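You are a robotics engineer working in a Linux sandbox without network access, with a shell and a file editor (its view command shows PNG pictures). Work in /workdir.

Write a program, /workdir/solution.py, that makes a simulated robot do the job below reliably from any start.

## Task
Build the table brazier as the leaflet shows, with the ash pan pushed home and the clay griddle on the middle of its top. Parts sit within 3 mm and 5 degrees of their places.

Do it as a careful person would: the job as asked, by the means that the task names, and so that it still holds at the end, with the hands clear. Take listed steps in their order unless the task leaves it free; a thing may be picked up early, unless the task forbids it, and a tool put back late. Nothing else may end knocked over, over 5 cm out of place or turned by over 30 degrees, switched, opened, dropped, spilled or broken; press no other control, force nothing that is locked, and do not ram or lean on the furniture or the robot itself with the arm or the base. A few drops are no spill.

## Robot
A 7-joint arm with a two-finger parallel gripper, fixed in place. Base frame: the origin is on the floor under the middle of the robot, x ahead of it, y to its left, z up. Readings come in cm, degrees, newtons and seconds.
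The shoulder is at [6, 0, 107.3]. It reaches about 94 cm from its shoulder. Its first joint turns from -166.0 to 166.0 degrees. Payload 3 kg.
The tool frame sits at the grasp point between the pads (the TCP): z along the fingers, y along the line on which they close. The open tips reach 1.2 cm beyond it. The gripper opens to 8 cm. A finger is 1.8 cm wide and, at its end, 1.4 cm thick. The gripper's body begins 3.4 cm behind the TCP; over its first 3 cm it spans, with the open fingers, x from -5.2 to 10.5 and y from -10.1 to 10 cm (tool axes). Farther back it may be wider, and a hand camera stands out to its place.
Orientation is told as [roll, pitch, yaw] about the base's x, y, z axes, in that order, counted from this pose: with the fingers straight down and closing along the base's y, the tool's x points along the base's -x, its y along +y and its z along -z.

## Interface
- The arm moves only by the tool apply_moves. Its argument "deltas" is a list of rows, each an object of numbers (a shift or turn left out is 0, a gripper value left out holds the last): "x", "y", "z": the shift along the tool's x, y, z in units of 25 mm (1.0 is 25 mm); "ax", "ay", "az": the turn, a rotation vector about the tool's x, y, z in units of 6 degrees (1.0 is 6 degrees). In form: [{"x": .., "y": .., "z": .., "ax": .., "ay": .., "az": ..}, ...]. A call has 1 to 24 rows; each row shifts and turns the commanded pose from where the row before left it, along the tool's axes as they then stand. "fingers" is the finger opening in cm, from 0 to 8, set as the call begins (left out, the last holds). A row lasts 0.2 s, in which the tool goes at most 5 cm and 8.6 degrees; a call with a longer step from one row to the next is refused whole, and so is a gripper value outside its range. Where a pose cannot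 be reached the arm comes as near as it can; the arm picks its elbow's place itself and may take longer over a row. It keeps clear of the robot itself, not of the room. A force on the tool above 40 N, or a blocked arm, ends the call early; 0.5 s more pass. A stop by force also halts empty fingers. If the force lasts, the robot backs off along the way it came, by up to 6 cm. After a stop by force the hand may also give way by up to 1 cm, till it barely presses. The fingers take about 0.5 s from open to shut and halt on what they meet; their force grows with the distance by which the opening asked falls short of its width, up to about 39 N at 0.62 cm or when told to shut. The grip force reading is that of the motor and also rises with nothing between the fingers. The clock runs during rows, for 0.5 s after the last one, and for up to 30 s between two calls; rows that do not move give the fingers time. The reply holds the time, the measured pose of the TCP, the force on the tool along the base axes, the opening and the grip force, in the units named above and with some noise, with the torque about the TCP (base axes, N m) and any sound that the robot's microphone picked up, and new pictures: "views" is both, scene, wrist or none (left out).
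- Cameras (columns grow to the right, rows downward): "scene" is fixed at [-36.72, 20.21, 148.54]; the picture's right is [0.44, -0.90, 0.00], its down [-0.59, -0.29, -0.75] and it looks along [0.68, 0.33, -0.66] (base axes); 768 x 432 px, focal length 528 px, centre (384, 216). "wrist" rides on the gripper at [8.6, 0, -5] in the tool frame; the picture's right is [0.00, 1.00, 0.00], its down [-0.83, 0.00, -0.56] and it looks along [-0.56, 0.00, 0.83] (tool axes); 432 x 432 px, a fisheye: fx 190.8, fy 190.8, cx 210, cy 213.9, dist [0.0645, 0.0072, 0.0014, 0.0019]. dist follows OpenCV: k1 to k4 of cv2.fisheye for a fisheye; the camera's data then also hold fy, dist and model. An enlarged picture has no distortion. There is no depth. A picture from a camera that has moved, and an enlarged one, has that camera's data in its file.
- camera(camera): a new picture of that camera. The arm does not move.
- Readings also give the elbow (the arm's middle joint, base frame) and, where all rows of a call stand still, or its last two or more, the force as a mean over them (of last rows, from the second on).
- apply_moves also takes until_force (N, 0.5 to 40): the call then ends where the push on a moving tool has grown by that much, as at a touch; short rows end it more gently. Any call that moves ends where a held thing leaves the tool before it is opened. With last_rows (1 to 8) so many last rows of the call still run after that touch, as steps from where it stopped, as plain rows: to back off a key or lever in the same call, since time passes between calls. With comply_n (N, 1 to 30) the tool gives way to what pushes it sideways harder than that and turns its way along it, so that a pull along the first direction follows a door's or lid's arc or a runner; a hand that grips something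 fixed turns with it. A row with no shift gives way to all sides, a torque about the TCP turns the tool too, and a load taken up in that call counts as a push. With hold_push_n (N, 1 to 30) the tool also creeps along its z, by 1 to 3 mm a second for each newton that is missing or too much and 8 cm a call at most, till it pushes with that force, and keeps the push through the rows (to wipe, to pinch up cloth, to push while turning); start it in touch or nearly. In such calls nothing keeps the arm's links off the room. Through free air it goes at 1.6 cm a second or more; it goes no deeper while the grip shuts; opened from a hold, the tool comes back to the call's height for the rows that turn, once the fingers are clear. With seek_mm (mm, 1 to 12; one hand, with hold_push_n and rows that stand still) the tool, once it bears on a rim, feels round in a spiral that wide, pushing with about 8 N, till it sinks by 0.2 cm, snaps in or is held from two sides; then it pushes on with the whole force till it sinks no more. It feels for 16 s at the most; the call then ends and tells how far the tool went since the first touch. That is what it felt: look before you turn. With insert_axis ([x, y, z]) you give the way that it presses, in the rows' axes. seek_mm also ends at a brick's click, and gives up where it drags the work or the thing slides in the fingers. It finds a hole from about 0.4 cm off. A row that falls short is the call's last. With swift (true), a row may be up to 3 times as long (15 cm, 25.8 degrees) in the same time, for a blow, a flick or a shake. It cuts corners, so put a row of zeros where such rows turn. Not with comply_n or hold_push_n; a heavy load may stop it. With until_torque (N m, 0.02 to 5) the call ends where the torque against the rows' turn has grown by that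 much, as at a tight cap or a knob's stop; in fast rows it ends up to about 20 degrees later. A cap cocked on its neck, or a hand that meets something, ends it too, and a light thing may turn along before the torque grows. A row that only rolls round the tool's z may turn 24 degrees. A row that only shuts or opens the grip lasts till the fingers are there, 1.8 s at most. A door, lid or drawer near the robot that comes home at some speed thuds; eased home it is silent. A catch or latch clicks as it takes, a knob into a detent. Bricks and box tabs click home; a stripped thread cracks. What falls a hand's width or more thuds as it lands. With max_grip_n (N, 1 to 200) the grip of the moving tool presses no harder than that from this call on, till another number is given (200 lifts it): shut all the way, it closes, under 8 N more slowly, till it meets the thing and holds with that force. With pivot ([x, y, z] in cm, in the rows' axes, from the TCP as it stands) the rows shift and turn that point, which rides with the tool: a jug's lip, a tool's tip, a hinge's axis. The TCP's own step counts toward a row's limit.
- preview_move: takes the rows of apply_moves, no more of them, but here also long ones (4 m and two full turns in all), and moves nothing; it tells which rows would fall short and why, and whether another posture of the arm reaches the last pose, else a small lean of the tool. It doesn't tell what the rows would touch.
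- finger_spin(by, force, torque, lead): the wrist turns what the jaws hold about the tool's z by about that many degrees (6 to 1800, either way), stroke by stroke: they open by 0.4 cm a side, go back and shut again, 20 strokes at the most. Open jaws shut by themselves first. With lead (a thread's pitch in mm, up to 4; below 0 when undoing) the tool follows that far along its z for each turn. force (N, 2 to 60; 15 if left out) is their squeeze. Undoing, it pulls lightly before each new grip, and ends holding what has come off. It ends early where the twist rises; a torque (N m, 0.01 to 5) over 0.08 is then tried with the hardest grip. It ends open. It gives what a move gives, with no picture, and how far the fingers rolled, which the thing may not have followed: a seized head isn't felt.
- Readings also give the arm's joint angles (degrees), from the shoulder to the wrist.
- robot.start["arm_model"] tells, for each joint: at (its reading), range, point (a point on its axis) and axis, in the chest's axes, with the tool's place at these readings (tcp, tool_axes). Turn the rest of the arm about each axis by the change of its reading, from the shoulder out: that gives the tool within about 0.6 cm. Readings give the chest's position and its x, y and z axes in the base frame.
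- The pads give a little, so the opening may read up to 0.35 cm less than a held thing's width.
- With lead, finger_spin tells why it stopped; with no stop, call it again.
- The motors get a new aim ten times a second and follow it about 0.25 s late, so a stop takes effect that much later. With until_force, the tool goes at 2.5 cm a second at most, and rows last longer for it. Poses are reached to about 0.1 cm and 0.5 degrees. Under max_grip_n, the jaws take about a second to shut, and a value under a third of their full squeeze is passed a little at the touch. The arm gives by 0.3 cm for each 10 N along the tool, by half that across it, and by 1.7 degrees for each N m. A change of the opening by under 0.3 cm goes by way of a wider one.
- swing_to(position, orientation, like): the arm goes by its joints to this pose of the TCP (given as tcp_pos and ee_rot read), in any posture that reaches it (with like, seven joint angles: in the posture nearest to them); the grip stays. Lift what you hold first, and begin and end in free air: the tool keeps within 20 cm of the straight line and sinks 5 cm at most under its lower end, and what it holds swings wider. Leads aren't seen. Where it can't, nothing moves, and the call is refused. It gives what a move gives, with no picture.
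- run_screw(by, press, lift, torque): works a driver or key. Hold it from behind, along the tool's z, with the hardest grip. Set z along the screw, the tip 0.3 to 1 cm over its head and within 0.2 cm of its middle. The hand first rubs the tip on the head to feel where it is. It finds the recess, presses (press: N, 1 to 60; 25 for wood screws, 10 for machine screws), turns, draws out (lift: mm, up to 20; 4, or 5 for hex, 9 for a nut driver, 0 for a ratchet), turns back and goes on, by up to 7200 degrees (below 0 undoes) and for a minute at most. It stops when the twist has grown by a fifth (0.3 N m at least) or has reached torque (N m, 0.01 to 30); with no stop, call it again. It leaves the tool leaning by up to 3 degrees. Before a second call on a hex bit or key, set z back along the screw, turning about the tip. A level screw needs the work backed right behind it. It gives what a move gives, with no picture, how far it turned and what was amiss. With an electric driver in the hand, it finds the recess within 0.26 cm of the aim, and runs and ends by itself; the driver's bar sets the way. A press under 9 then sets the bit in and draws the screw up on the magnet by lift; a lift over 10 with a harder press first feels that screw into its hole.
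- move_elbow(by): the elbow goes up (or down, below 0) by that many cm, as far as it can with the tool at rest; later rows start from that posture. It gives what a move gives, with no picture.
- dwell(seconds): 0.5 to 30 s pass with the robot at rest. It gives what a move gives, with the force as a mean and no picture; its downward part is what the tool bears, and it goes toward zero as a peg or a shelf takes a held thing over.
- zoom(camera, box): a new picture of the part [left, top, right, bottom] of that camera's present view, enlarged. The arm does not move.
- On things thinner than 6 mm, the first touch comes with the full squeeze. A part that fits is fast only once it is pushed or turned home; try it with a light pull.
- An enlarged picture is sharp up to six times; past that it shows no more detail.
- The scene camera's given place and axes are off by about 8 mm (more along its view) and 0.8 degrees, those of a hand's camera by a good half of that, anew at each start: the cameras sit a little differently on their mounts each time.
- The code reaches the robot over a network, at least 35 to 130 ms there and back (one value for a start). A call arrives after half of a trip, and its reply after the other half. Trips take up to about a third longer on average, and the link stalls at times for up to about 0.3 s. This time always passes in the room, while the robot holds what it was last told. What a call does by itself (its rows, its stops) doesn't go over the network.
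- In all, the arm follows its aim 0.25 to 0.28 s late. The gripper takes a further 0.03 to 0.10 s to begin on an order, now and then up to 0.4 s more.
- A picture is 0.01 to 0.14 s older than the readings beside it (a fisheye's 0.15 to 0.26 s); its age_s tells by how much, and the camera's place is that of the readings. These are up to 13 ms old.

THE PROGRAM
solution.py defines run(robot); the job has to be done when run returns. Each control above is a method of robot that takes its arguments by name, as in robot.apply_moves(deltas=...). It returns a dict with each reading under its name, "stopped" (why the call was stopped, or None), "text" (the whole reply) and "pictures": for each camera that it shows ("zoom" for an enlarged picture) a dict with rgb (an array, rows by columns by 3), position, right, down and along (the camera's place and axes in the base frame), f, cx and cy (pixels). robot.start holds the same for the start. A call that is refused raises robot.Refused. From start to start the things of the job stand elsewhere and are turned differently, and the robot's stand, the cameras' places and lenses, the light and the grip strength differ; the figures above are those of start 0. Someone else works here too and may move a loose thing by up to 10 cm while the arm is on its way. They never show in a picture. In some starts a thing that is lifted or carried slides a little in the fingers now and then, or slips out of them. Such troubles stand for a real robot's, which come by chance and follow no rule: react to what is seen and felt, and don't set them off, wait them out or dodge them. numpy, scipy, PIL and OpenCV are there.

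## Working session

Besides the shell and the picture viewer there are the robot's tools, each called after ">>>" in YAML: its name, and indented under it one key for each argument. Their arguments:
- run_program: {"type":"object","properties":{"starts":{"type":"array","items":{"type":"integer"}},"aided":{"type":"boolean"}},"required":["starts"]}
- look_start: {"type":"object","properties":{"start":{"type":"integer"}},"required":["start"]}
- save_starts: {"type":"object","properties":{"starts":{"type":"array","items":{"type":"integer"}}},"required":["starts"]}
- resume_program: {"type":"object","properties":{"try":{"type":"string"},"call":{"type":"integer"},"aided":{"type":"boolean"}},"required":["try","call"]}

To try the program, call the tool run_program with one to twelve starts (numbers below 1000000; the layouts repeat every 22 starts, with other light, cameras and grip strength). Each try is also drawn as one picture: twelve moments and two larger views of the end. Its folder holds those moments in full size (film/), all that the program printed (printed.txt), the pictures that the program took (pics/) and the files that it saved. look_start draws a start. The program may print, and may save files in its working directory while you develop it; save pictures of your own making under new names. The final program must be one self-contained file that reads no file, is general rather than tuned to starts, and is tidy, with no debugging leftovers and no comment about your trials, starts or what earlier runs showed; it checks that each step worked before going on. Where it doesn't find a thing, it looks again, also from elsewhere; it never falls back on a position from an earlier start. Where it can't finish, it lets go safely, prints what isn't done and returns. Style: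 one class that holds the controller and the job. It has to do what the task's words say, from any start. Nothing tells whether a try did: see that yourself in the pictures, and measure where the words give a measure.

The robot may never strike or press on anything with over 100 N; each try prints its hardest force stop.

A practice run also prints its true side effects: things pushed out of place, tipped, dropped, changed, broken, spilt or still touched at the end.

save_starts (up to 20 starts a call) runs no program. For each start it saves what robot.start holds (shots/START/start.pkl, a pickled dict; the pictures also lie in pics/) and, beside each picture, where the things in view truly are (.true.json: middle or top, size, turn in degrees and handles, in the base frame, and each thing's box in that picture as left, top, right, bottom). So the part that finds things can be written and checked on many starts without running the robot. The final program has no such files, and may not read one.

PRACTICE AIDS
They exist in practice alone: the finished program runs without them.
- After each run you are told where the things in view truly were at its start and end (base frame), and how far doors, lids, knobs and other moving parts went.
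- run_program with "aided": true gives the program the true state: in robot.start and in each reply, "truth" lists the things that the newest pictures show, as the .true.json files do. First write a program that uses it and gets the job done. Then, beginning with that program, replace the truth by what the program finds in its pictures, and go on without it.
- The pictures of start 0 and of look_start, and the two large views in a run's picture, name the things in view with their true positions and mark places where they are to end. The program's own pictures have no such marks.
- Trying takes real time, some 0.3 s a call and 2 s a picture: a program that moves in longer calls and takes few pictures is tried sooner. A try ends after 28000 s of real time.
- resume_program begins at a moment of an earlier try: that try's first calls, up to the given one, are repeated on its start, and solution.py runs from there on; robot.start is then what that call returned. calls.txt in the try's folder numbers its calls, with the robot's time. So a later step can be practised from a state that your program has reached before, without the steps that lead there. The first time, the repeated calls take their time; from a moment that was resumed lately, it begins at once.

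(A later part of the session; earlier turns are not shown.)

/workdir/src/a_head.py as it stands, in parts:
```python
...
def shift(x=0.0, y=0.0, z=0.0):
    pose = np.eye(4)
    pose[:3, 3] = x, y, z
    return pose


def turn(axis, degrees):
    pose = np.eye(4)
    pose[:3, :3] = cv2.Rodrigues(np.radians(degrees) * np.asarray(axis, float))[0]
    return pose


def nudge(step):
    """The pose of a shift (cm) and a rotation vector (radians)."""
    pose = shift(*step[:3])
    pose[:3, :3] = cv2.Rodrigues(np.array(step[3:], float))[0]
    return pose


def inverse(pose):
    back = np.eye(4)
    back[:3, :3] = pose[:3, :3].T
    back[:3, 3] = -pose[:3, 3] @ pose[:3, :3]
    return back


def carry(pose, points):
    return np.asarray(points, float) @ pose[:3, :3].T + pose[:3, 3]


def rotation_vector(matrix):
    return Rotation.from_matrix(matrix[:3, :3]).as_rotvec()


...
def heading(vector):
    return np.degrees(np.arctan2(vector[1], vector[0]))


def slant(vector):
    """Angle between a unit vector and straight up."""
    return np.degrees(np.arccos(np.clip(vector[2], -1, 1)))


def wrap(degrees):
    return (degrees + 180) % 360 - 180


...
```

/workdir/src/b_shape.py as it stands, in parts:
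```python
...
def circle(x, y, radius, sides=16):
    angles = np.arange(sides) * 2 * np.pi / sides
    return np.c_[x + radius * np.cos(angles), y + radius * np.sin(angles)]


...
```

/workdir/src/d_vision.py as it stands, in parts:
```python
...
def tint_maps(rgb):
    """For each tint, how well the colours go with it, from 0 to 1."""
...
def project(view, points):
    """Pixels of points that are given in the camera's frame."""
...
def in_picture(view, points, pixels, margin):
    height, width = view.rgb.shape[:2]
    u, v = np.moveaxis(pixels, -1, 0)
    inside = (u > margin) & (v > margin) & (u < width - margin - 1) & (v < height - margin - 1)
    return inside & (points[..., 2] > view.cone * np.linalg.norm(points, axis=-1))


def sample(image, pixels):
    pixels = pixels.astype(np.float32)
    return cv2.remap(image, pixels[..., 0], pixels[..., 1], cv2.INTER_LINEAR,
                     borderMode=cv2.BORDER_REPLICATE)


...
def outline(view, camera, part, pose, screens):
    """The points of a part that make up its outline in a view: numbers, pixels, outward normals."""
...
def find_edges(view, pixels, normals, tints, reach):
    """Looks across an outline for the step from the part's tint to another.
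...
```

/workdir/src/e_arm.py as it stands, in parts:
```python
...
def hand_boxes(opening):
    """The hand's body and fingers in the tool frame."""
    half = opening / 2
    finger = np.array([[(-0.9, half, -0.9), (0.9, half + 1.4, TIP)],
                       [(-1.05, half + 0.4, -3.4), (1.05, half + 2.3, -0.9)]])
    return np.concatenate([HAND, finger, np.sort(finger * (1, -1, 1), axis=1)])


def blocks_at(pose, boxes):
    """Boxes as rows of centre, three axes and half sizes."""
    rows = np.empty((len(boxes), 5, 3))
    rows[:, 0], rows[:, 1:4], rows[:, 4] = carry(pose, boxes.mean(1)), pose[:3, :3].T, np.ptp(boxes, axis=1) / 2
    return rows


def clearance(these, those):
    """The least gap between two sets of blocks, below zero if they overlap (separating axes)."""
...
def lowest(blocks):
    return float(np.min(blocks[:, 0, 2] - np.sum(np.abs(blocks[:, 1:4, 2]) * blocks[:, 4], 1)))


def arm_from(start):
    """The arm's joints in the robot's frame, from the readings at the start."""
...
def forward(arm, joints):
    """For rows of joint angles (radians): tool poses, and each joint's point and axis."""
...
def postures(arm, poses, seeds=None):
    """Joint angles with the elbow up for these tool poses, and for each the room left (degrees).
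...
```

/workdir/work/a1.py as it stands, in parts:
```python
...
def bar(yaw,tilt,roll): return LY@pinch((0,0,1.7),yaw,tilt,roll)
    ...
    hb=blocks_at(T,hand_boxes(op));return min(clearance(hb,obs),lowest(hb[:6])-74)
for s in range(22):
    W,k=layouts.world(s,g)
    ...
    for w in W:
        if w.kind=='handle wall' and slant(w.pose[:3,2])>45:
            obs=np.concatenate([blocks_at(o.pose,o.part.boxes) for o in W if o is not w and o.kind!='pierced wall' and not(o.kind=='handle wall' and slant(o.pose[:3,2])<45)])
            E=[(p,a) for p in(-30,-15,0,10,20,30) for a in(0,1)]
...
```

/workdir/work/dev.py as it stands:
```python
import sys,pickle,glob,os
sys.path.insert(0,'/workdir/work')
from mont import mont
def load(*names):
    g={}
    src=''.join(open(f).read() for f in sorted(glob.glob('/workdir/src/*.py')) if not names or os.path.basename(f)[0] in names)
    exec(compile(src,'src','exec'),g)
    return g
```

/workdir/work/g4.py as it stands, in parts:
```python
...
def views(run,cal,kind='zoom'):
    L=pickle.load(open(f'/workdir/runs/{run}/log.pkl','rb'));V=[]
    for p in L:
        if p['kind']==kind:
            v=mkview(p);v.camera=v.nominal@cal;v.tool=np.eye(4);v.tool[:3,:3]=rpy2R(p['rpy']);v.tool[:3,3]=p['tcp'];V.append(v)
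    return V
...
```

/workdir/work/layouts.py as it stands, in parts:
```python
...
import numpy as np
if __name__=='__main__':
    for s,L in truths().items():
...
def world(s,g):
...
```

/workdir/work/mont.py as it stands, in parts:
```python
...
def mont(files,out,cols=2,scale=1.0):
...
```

```bash
cd /workdir/work; cat > a2.py <<'E'
exec(open('a1.py').read().split('for s in range(22)')[0])
def topdown(W,B,extra=(),k=6):
    im=np.full((int(55*k),int(75*k),3),255,np.uint8)
    def px(P): P=carry(inverse(B),P);return np.c_[(P[:,0]+25)*k,(32-P[:,1])*k].astype(np.int32)
    def draw(b,c):
        for r in b:
            C=np.array([r[0]+(np.array(sg)*r[4])@r[1:4] for sg in product((-1,1),repeat=3)])
            cv2.polylines(im,[cv2.convexHull(px(C))],True,c,1)
    for w in W: draw(blocks_at(w.pose,w.part.boxes),(255,0,0) if w.kind=='handle wall' else (0,0,0))
    for b in extra: draw(b,(0,0,255))
    for r in(76,82): 
        c=px(np.array([[6,0,74.]]))[0];cv2.circle(im,tuple(map(int,c)),int(r*k),(0,160,0),1)
    return im
if __name__=='__main__':
  ims=[]
  for s in (0,1,4,8,10,14,17,18,20,21,3,12):
    W,k=layouts.world(s,g);ex=[]
    for w in W:
        if w.kind=='handle wall' and slant(w.pose[:3,2])>45:
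            O=[o for o in W if o is not w and o.kind!='pierced wall' and not(o.kind=='handle wall' and slant(o.pose[:3,2])<45)]
            for y in(0,180):
                T=w.pose@bar(y,0,0);q,room=postures(arm,T);hb=blocks_at(T,hand_boxes(2))
                print(s,y,room.round(0),[(o.kind,round(c,1)) for o in O if (c:=clearance(hb,blocks_at(o.pose,o.part.boxes)))<1],round(lowest(hb[:6])-74,1),end=' | ')
            print()
            ex.append(hb[:4])
    im=topdown(W,k['base'].pose,ex);cv2.putText(im,str(s),(5,25),0,1,(0,0,0),2);ims.append(im)
  mont(ims,'m1.png',4)
E
python3 a2.py
```

```text
0 0 [32.] [('base', 0.2), ('leaflet', 0.3)] 3.3 | 0 180 [43.] [('base', -1.1)] 3.3 | 
1 0 [40.] [('base', 0.9), ('leaflet', 1.0)] 3.3 | 1 180 [49.] [('base', -1.4)] 3.3 | 
4 0 [49.] [('base', -1.0), ('leaflet', -3.8)] 3.3 | 4 180 [49.] [('base', -1.0), ('leaflet', -3.8)] 3.3 | 
4 0 [38.] [('draught wall', -0.7)] 2.2 | 4 180 [11.] [('draught wall', -0.7)] 2.2 | 
8 0 [51.] [('handle wall', 0.2), ('base', 0.9)] 7.1 | 8 180 [8.] [('handle wall', 0.2), ('base', 0.9)] 7.1 | 
8 0 [20.] [('handle wall', -0.5), ('base', 0.7)] 6.8 | 8 180 [55.] [('handle wall', -0.5), ('base', 0.7)] 6.8 | 
10 0 [36.] [('leaflet', -1.9)] 3.3 | 10 180 [36.] [('leaflet', -1.9)] 3.3 | 
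14 0 [39.] [('base', -0.5), ('leaflet', -4.1)] 3.3 | 14 180 [39.] [('base', -0.5), ('leaflet', -4.1)] 3.3 | 
17 0 [32.] [('base', -1.5)] 3.3 | 17 180 [52.] [('base', -1.5)] 3.3 | 
18 0 [-1.] [('leaflet', -5.4)] 3.3 | 18 180 [-1.] [('leaflet', -5.4)] 3.3 | 
20 0 [47.] [('rack', 1.0)] 5.7 | 20 180 [59.] [('rack', 1.0)] 5.7 | 
20 0 [25.] [('base', -1.7)] 3.3 | 20 180 [37.] [('base', -1.7)] 3.3 | 
21 0 [15.] [('base', -2.0)] 3.3 | 21 180 [47.] [('base', -2.0)] 3.3 | 
3 0 [44.] [('rack', 1.0), ('base', -2.0)] 5.5 | 3 180 [44.] [('rack', 1.0)] 5.5 | 
12 0 [47.] [('leaflet', -0.6)] 3.3 | 12 180 [47.] [('leaflet', -0.6)] 3.3 | 
```

View /workdir/work/m1.png

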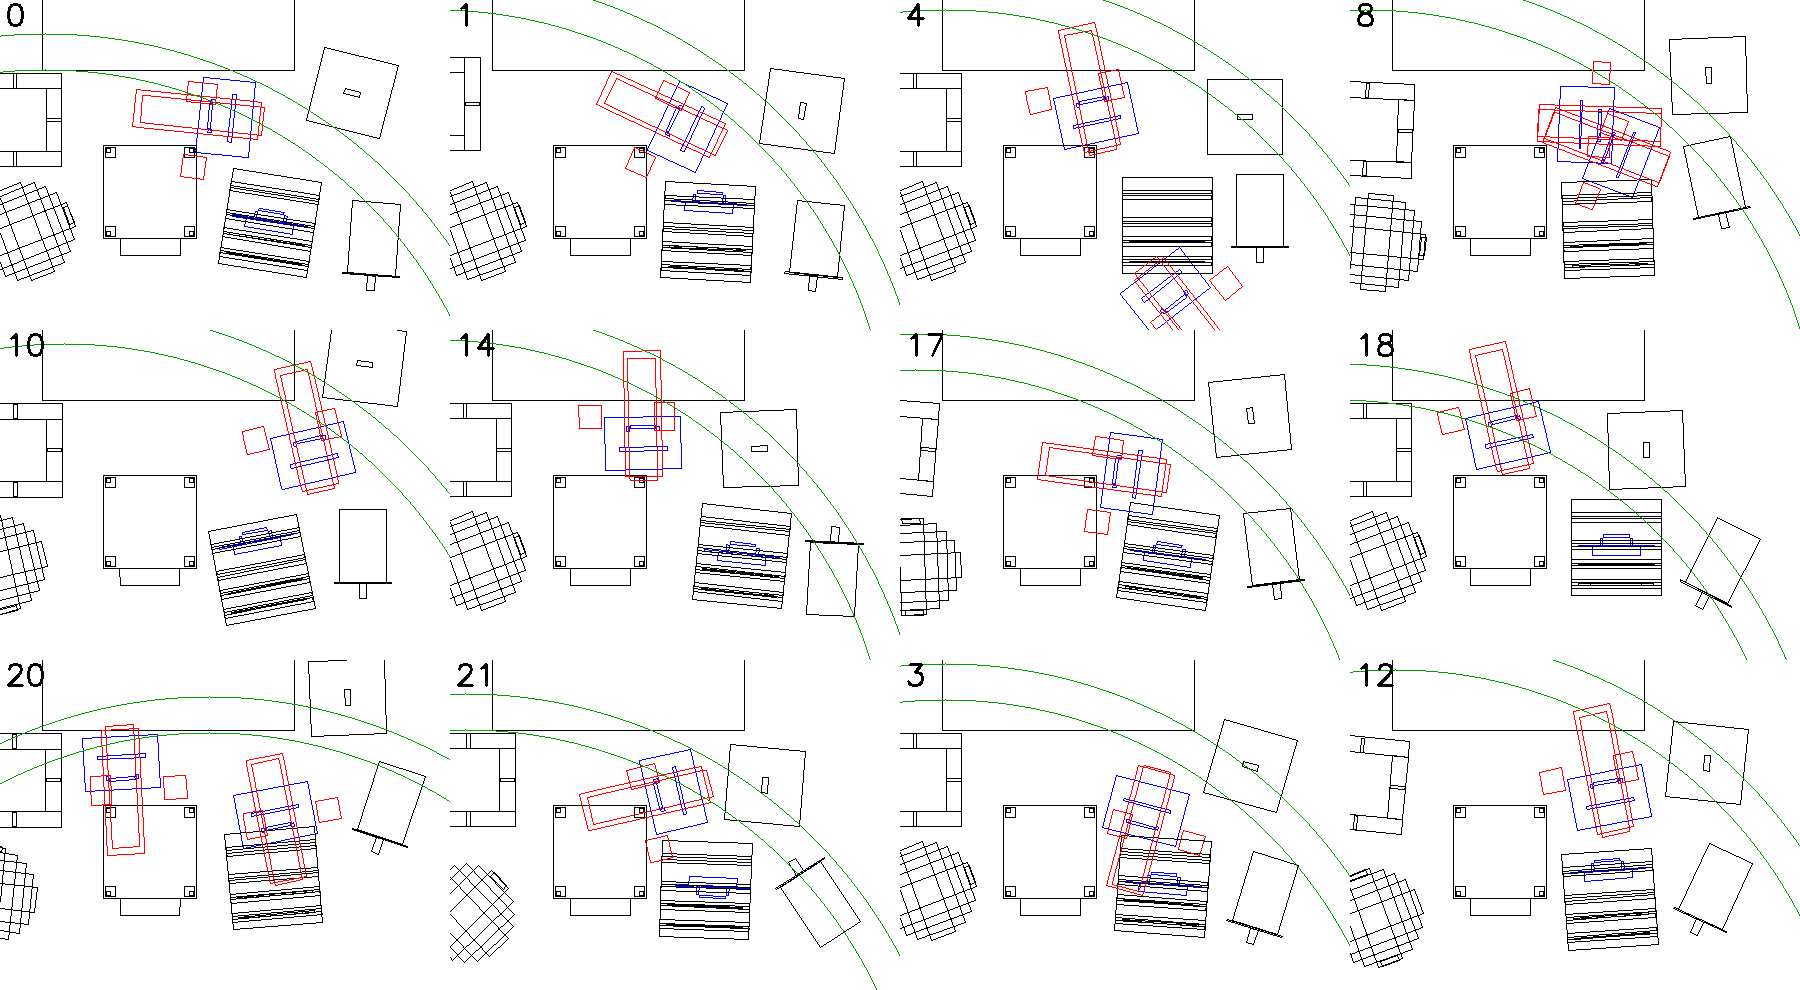

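```bash
cd /workdir; cat >> src/d_vision.py <<'E'
def match(view, camera, part, pose, screens, reach):
    """Pairs a part's outline with the edges in a view, up to `reach` cm from it."""
    index, pixels, normals, scale = outline(view, camera, part, pose, screens + [view.hand])
    if len(index) < 3:
        return None
    offsets, clear = find_edges(view, pixels, normals, part.tints[index], np.maximum(reach * scale, 2.5))
    return Record(index=index, pixels=pixels, normals=normals, scale=scale, offsets=offsets, clear=clear)


def support(views, part, pose, screens):
    """The share of a part's visible outline that lies on edges, and the number of points in that outline."""
    found = [match(view, view.camera, part, pose, screens, 0.1) for view in views]
    hits = [(m.clear > 0.12) & (np.abs(m.offsets) < np.maximum(1.1, 0.06 * m.scale)) for m in found if m]
    hits = np.concatenate(hits + [[False]])
    return float(hits.mean()), len(hits)


def fit(views, part, pose, freedom, reaches, screens, pivot=None, lens_freedom=None):
    """Moves a part until its outline lies on the edges in the views.

    `freedom` tells how far (cm, degrees) it may well be off along and about the axes of `pivot`.
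    With `lens_freedom`, the camera's seat on the hand is corrected too. Gives both results.
    """
    pivot = pose if pivot is None else pivot
    spread = np.r_[freedom, np.zeros(6) if lens_freedom is None else lens_freedom]
    stiffness = 1 / np.maximum(spread * np.tile(np.repeat([1, np.pi / 180], 3), 2), 1e-6) ** 2
    local, state = inverse(pivot) @ pose, np.zeros(12)
    for reach in reaches:
        pose = pivot @ nudge(state[:6]) @ local
        square, pull = np.diag(stiffness), -stiffness * state
        for view in views:
            camera = view.camera @ nudge(state[6:])
            m = match(view, camera, part, pose, screens, reach)
            if m is None:
                continue
            world = carry(pose, part.points[m.index])
            points = carry(inverse(camera), world)
            slope = np.stack([np.sum((project(view, points + 1e-3 * axis) - m.pixels) * m.normals, 1)
                              for axis in np.eye(3)], 1) / 1e-3
            own = slope @ camera[:3, :3].T @ pivot[:3, :3]
            lever = carry(inverse(pivot), world) - state[:3]
            rows = np.c_[own, np.cross(lever, own), -slope, -np.cross(points, slope)]
            weight = m.clear / (1 + (m.offsets / np.maximum(0.5 * reach * m.scale, 0.8)) ** 2) ** 2
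            weight /= 1 + (0.02 * m.scale) ** 2
            square += rows.T @ (rows * weight[:, None])
            pull += rows.T @ (weight * m.offsets)
        state += np.linalg.solve(square, pull)
    return pivot @ nudge(state[:6]) @ local, nudge(state[6:])


def stencil(part, rest):
    """Points inside a part as it rests, with their tints, and points in the air close around it."""
    inside, tints = [], []
    for (low, high), owner in zip(part.boxes, part.box_owners):
        tint = part.tints[part.owners == owner][0]
        counts = np.maximum(1, np.round((high - low) / 0.7)).astype(int)
        lattice = np.stack(np.meshgrid(*[(np.arange(n) + 0.5) / n for n in counts]), -1).reshape(-1, 3)
        if tint != ANY:
            inside.append(carry(rest, low + lattice * (high - low)))
            tints += [tint] * len(lattice)
    inside, tints = np.concatenate(inside), np.array(tints)
    ring = 1.1 * np.array([X, Y, -X, -Y])
    around = (inside[:, None] + ring).reshape(-1, 3)
    free = np.ones(len(around), bool)
    for height in (-0.6, 0, 0.6):
        local = carry(inverse(rest), around + height * Z)[:, None]
        free &= ~np.all((local > part.boxes[:, 0] - 0.4) & (local < part.boxes[:, 1] + 0.4), 2).any(1)
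    weights = np.r_[np.full(len(inside), 1 / len(inside)), np.full(free.sum(), -0.7 / free.sum())]
    return np.r_[inside, around[free]], np.r_[tints, np.repeat(tints, 4)[free]], weights


def likely_poses(views, part, rest, yaws, centre, radius, count):
    """Places round `centre` at which the views agree on a part's tints, the best first."""
    cell, storey = 0.4, 0.8
    points, tints, weights = stencil(part, rest)
    low = points[:, 2] < 12
    points, tints, weights = points[low], tints[low], weights[low]
    half = int(np.linalg.norm(points[:, :2], axis=1).max() / cell) + 2
    cells = int(radius / cell)
    line = np.arange(-cells - half, cells + half + 1) * cell
    storeys = (points[:, 2] // storey).astype(int)
    layers = []
    for number in np.unique(storeys):
        grid = np.stack(np.meshgrid(line, line, points[storeys == number, 2].mean()), -1)[:, :, 0] + centre
        total, seen = 0.3 * np.log(0.3), 0.3
        for view in views:
            local = carry(inverse(view.camera), grid)
            pixels = project(view, local)
            free = (in_picture(view, local, pixels, 1) & (local[..., 1] < 0.3 * local[..., 2]))[..., None]
            total, seen = total + free * np.log(0.1 + tint_maps(sample(view.rgb, pixels))), seen + free
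        agreed = (np.exp(total / seen) - 0.1).astype(np.float32)
        layers += [(agreed[..., tint].copy(), (storeys == number) & (tints == tint))
                   for tint in np.unique(tints[storeys == number])]
    peaks = []
    for yaw in yaws:
        spots = np.round(carry(turn(Z, yaw), points)[:, :2] / cell).astype(int) + half
        score = 0
        for layer, chosen in layers:
            mask = np.zeros((2 * half + 1, 2 * half + 1), np.float32)
            np.add.at(mask, (spots[chosen, 1], spots[chosen, 0]), weights[chosen])
            score = score + cv2.matchTemplate(layer, mask, cv2.TM_CCORR)
        for row, column in np.argwhere((score == cv2.dilate(score, np.ones((5, 5)))) & (score > 0.08)):
            place = centre + cell * np.array([column - cells, row - cells, 0])
            peaks.append((score[row, column], yaw, place))
    kept = []
    for score, yaw, place in sorted(peaks, key=lambda peak: -peak[0]):
        if all(np.linalg.norm(place - other) > 1.5 or abs(wrap(yaw - angle)) > 16 for angle, other in kept):
            kept.append((yaw, place))
            if len(kept) == count:
                break
    return [shift(*place) @ turn(Z, yaw) @ rest for yaw, place in kept]


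E
cat > work/survey_rec.py <<'E'
import pickle
def run(robot):
    st={'r':robot.start}; log=[]
    arm=arm_from(robot.start)
    def tool():
        T=shift(*st['r']['tcp_pos']);T[:3,:3]=Rotation.from_euler('xyz',st['r']['ee_rot'],degrees=True).as_matrix();return T@DOWN
    def send(path,**kw):
        cur=tool();rows=[]
        for T in path:
            d=inverse(cur)@T;cur=T
            rows.append(dict(zip(('x','y','z','ax','ay','az'),map(float,np.r_[d[:3,3]/2.5,np.degrees(rotation_vector(d))/6]))))
        rows+=[{'x':0.0}]
        while rows:
            st['r']=robot.apply_moves(deltas=rows[:24],**(kw if len(rows)<=24 else {}));rows=rows[24:]
    def travel(T,tag):
        q0=np.radians(st['r']['joint angles']);(q1,),room=postures(arm,T)
        F=forward(arm,np.linspace(q0,q1,50))[0]
        n=int(max(sum(max(gap(a,b)[0]/3.5,gap(a,b)[1]/7) for a,b in zip(F,F[1:])),1))+2
        path=list(forward(arm,np.linspace(q0,q1,n+1))[0][1:-1])+[T]
        send(path,views='wrist')
        print(tag,'room',room.round(),'gap',np.round(gap(tool(),T),2),np.degrees(q1).round(),st['r']['joint angles'],st['r']['t'])
        keep(st['r'],tag)
    def keep(r,tag):
        for k,v in r['pictures'].items(): log.append(dict(v,kind=k,tag=tag,grip=st['r']['grip_width'],tcp=st['r']['tcp_pos'],rpy=st['r']['ee_rot']))
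    def stance(target,d,az,el,off=25):
        b=heading(target-arm.points[0])+az
        return shift(*target)@turn(Z,b)@turn(Y,el+off-90)@DOWN@turn(Y,-off)@shift(0,0,-d)@turn(Y,off)@shift(*-CAMERA_MOUNT[:3,3])
    def zoom(P,tag):
        w=st['r']['pictures']['wrist']
        C=shift(*w['position']);C[:3,:3]=np.c_[w['right'],w['down'],w['along']]
        px=project(Record(**w),carry(inverse(C),P));c=(px.min(0)+px.max(0))/2;h=np.ptp(px,axis=0).max()/2+8
        try: keep(robot.zoom(camera='wrist',box=[int(np.clip(a,0,432)) for a in (*(c-h),*(c+h))]),tag)
        except robot.Refused as e: print('refused',e,c,h)
    sc=robot.start['pictures']['scene'];aim=sc['position']+sc['along']*(74-sc['position'][2])/sc['along'][2]
    print('aim',aim)
    b=heading(aim-arm.points[0])
    travel(shift(6,0,112)@turn(Z,b)@shift(50,0,0)@DOWN,'over')
    tr=[t for t in st['r']['truth'] if t['name']=='brazier base'][0]
    B=shift(*tr['centre'][:2],74)@turn(Z,tr['yaw'])@shift(0,1.4,0)
    box=carry(B,[(x,y,z) for x in(-7.8,7.8) for y in(-7.8,7.8) for z in(1,12)])
    for k,(d,az,el) in enumerate([(23,80,62),(22,0,85),(26,0,48),(23,-80,62)]):
        travel(stance(carry(B,(0,0,7)),d,az,el),f'cal{k}');zoom(box,f'cal{k}')
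    for k,(p,d,az,el) in enumerate([((20,2,0),30,-45,75),((32,8,0),34,0,60),((20,4,0),31,45,68)]):
        travel(stance(carry(B,p),d,az,el),f'sur{k}')
    pickle.dump((log,st['r']['truth'],robot.start['arm_model']),open('log.pkl','wb'))
E
cat src/[a-e]_*.py work/survey_rec.py > solution.py
```

```text
(no output)
```

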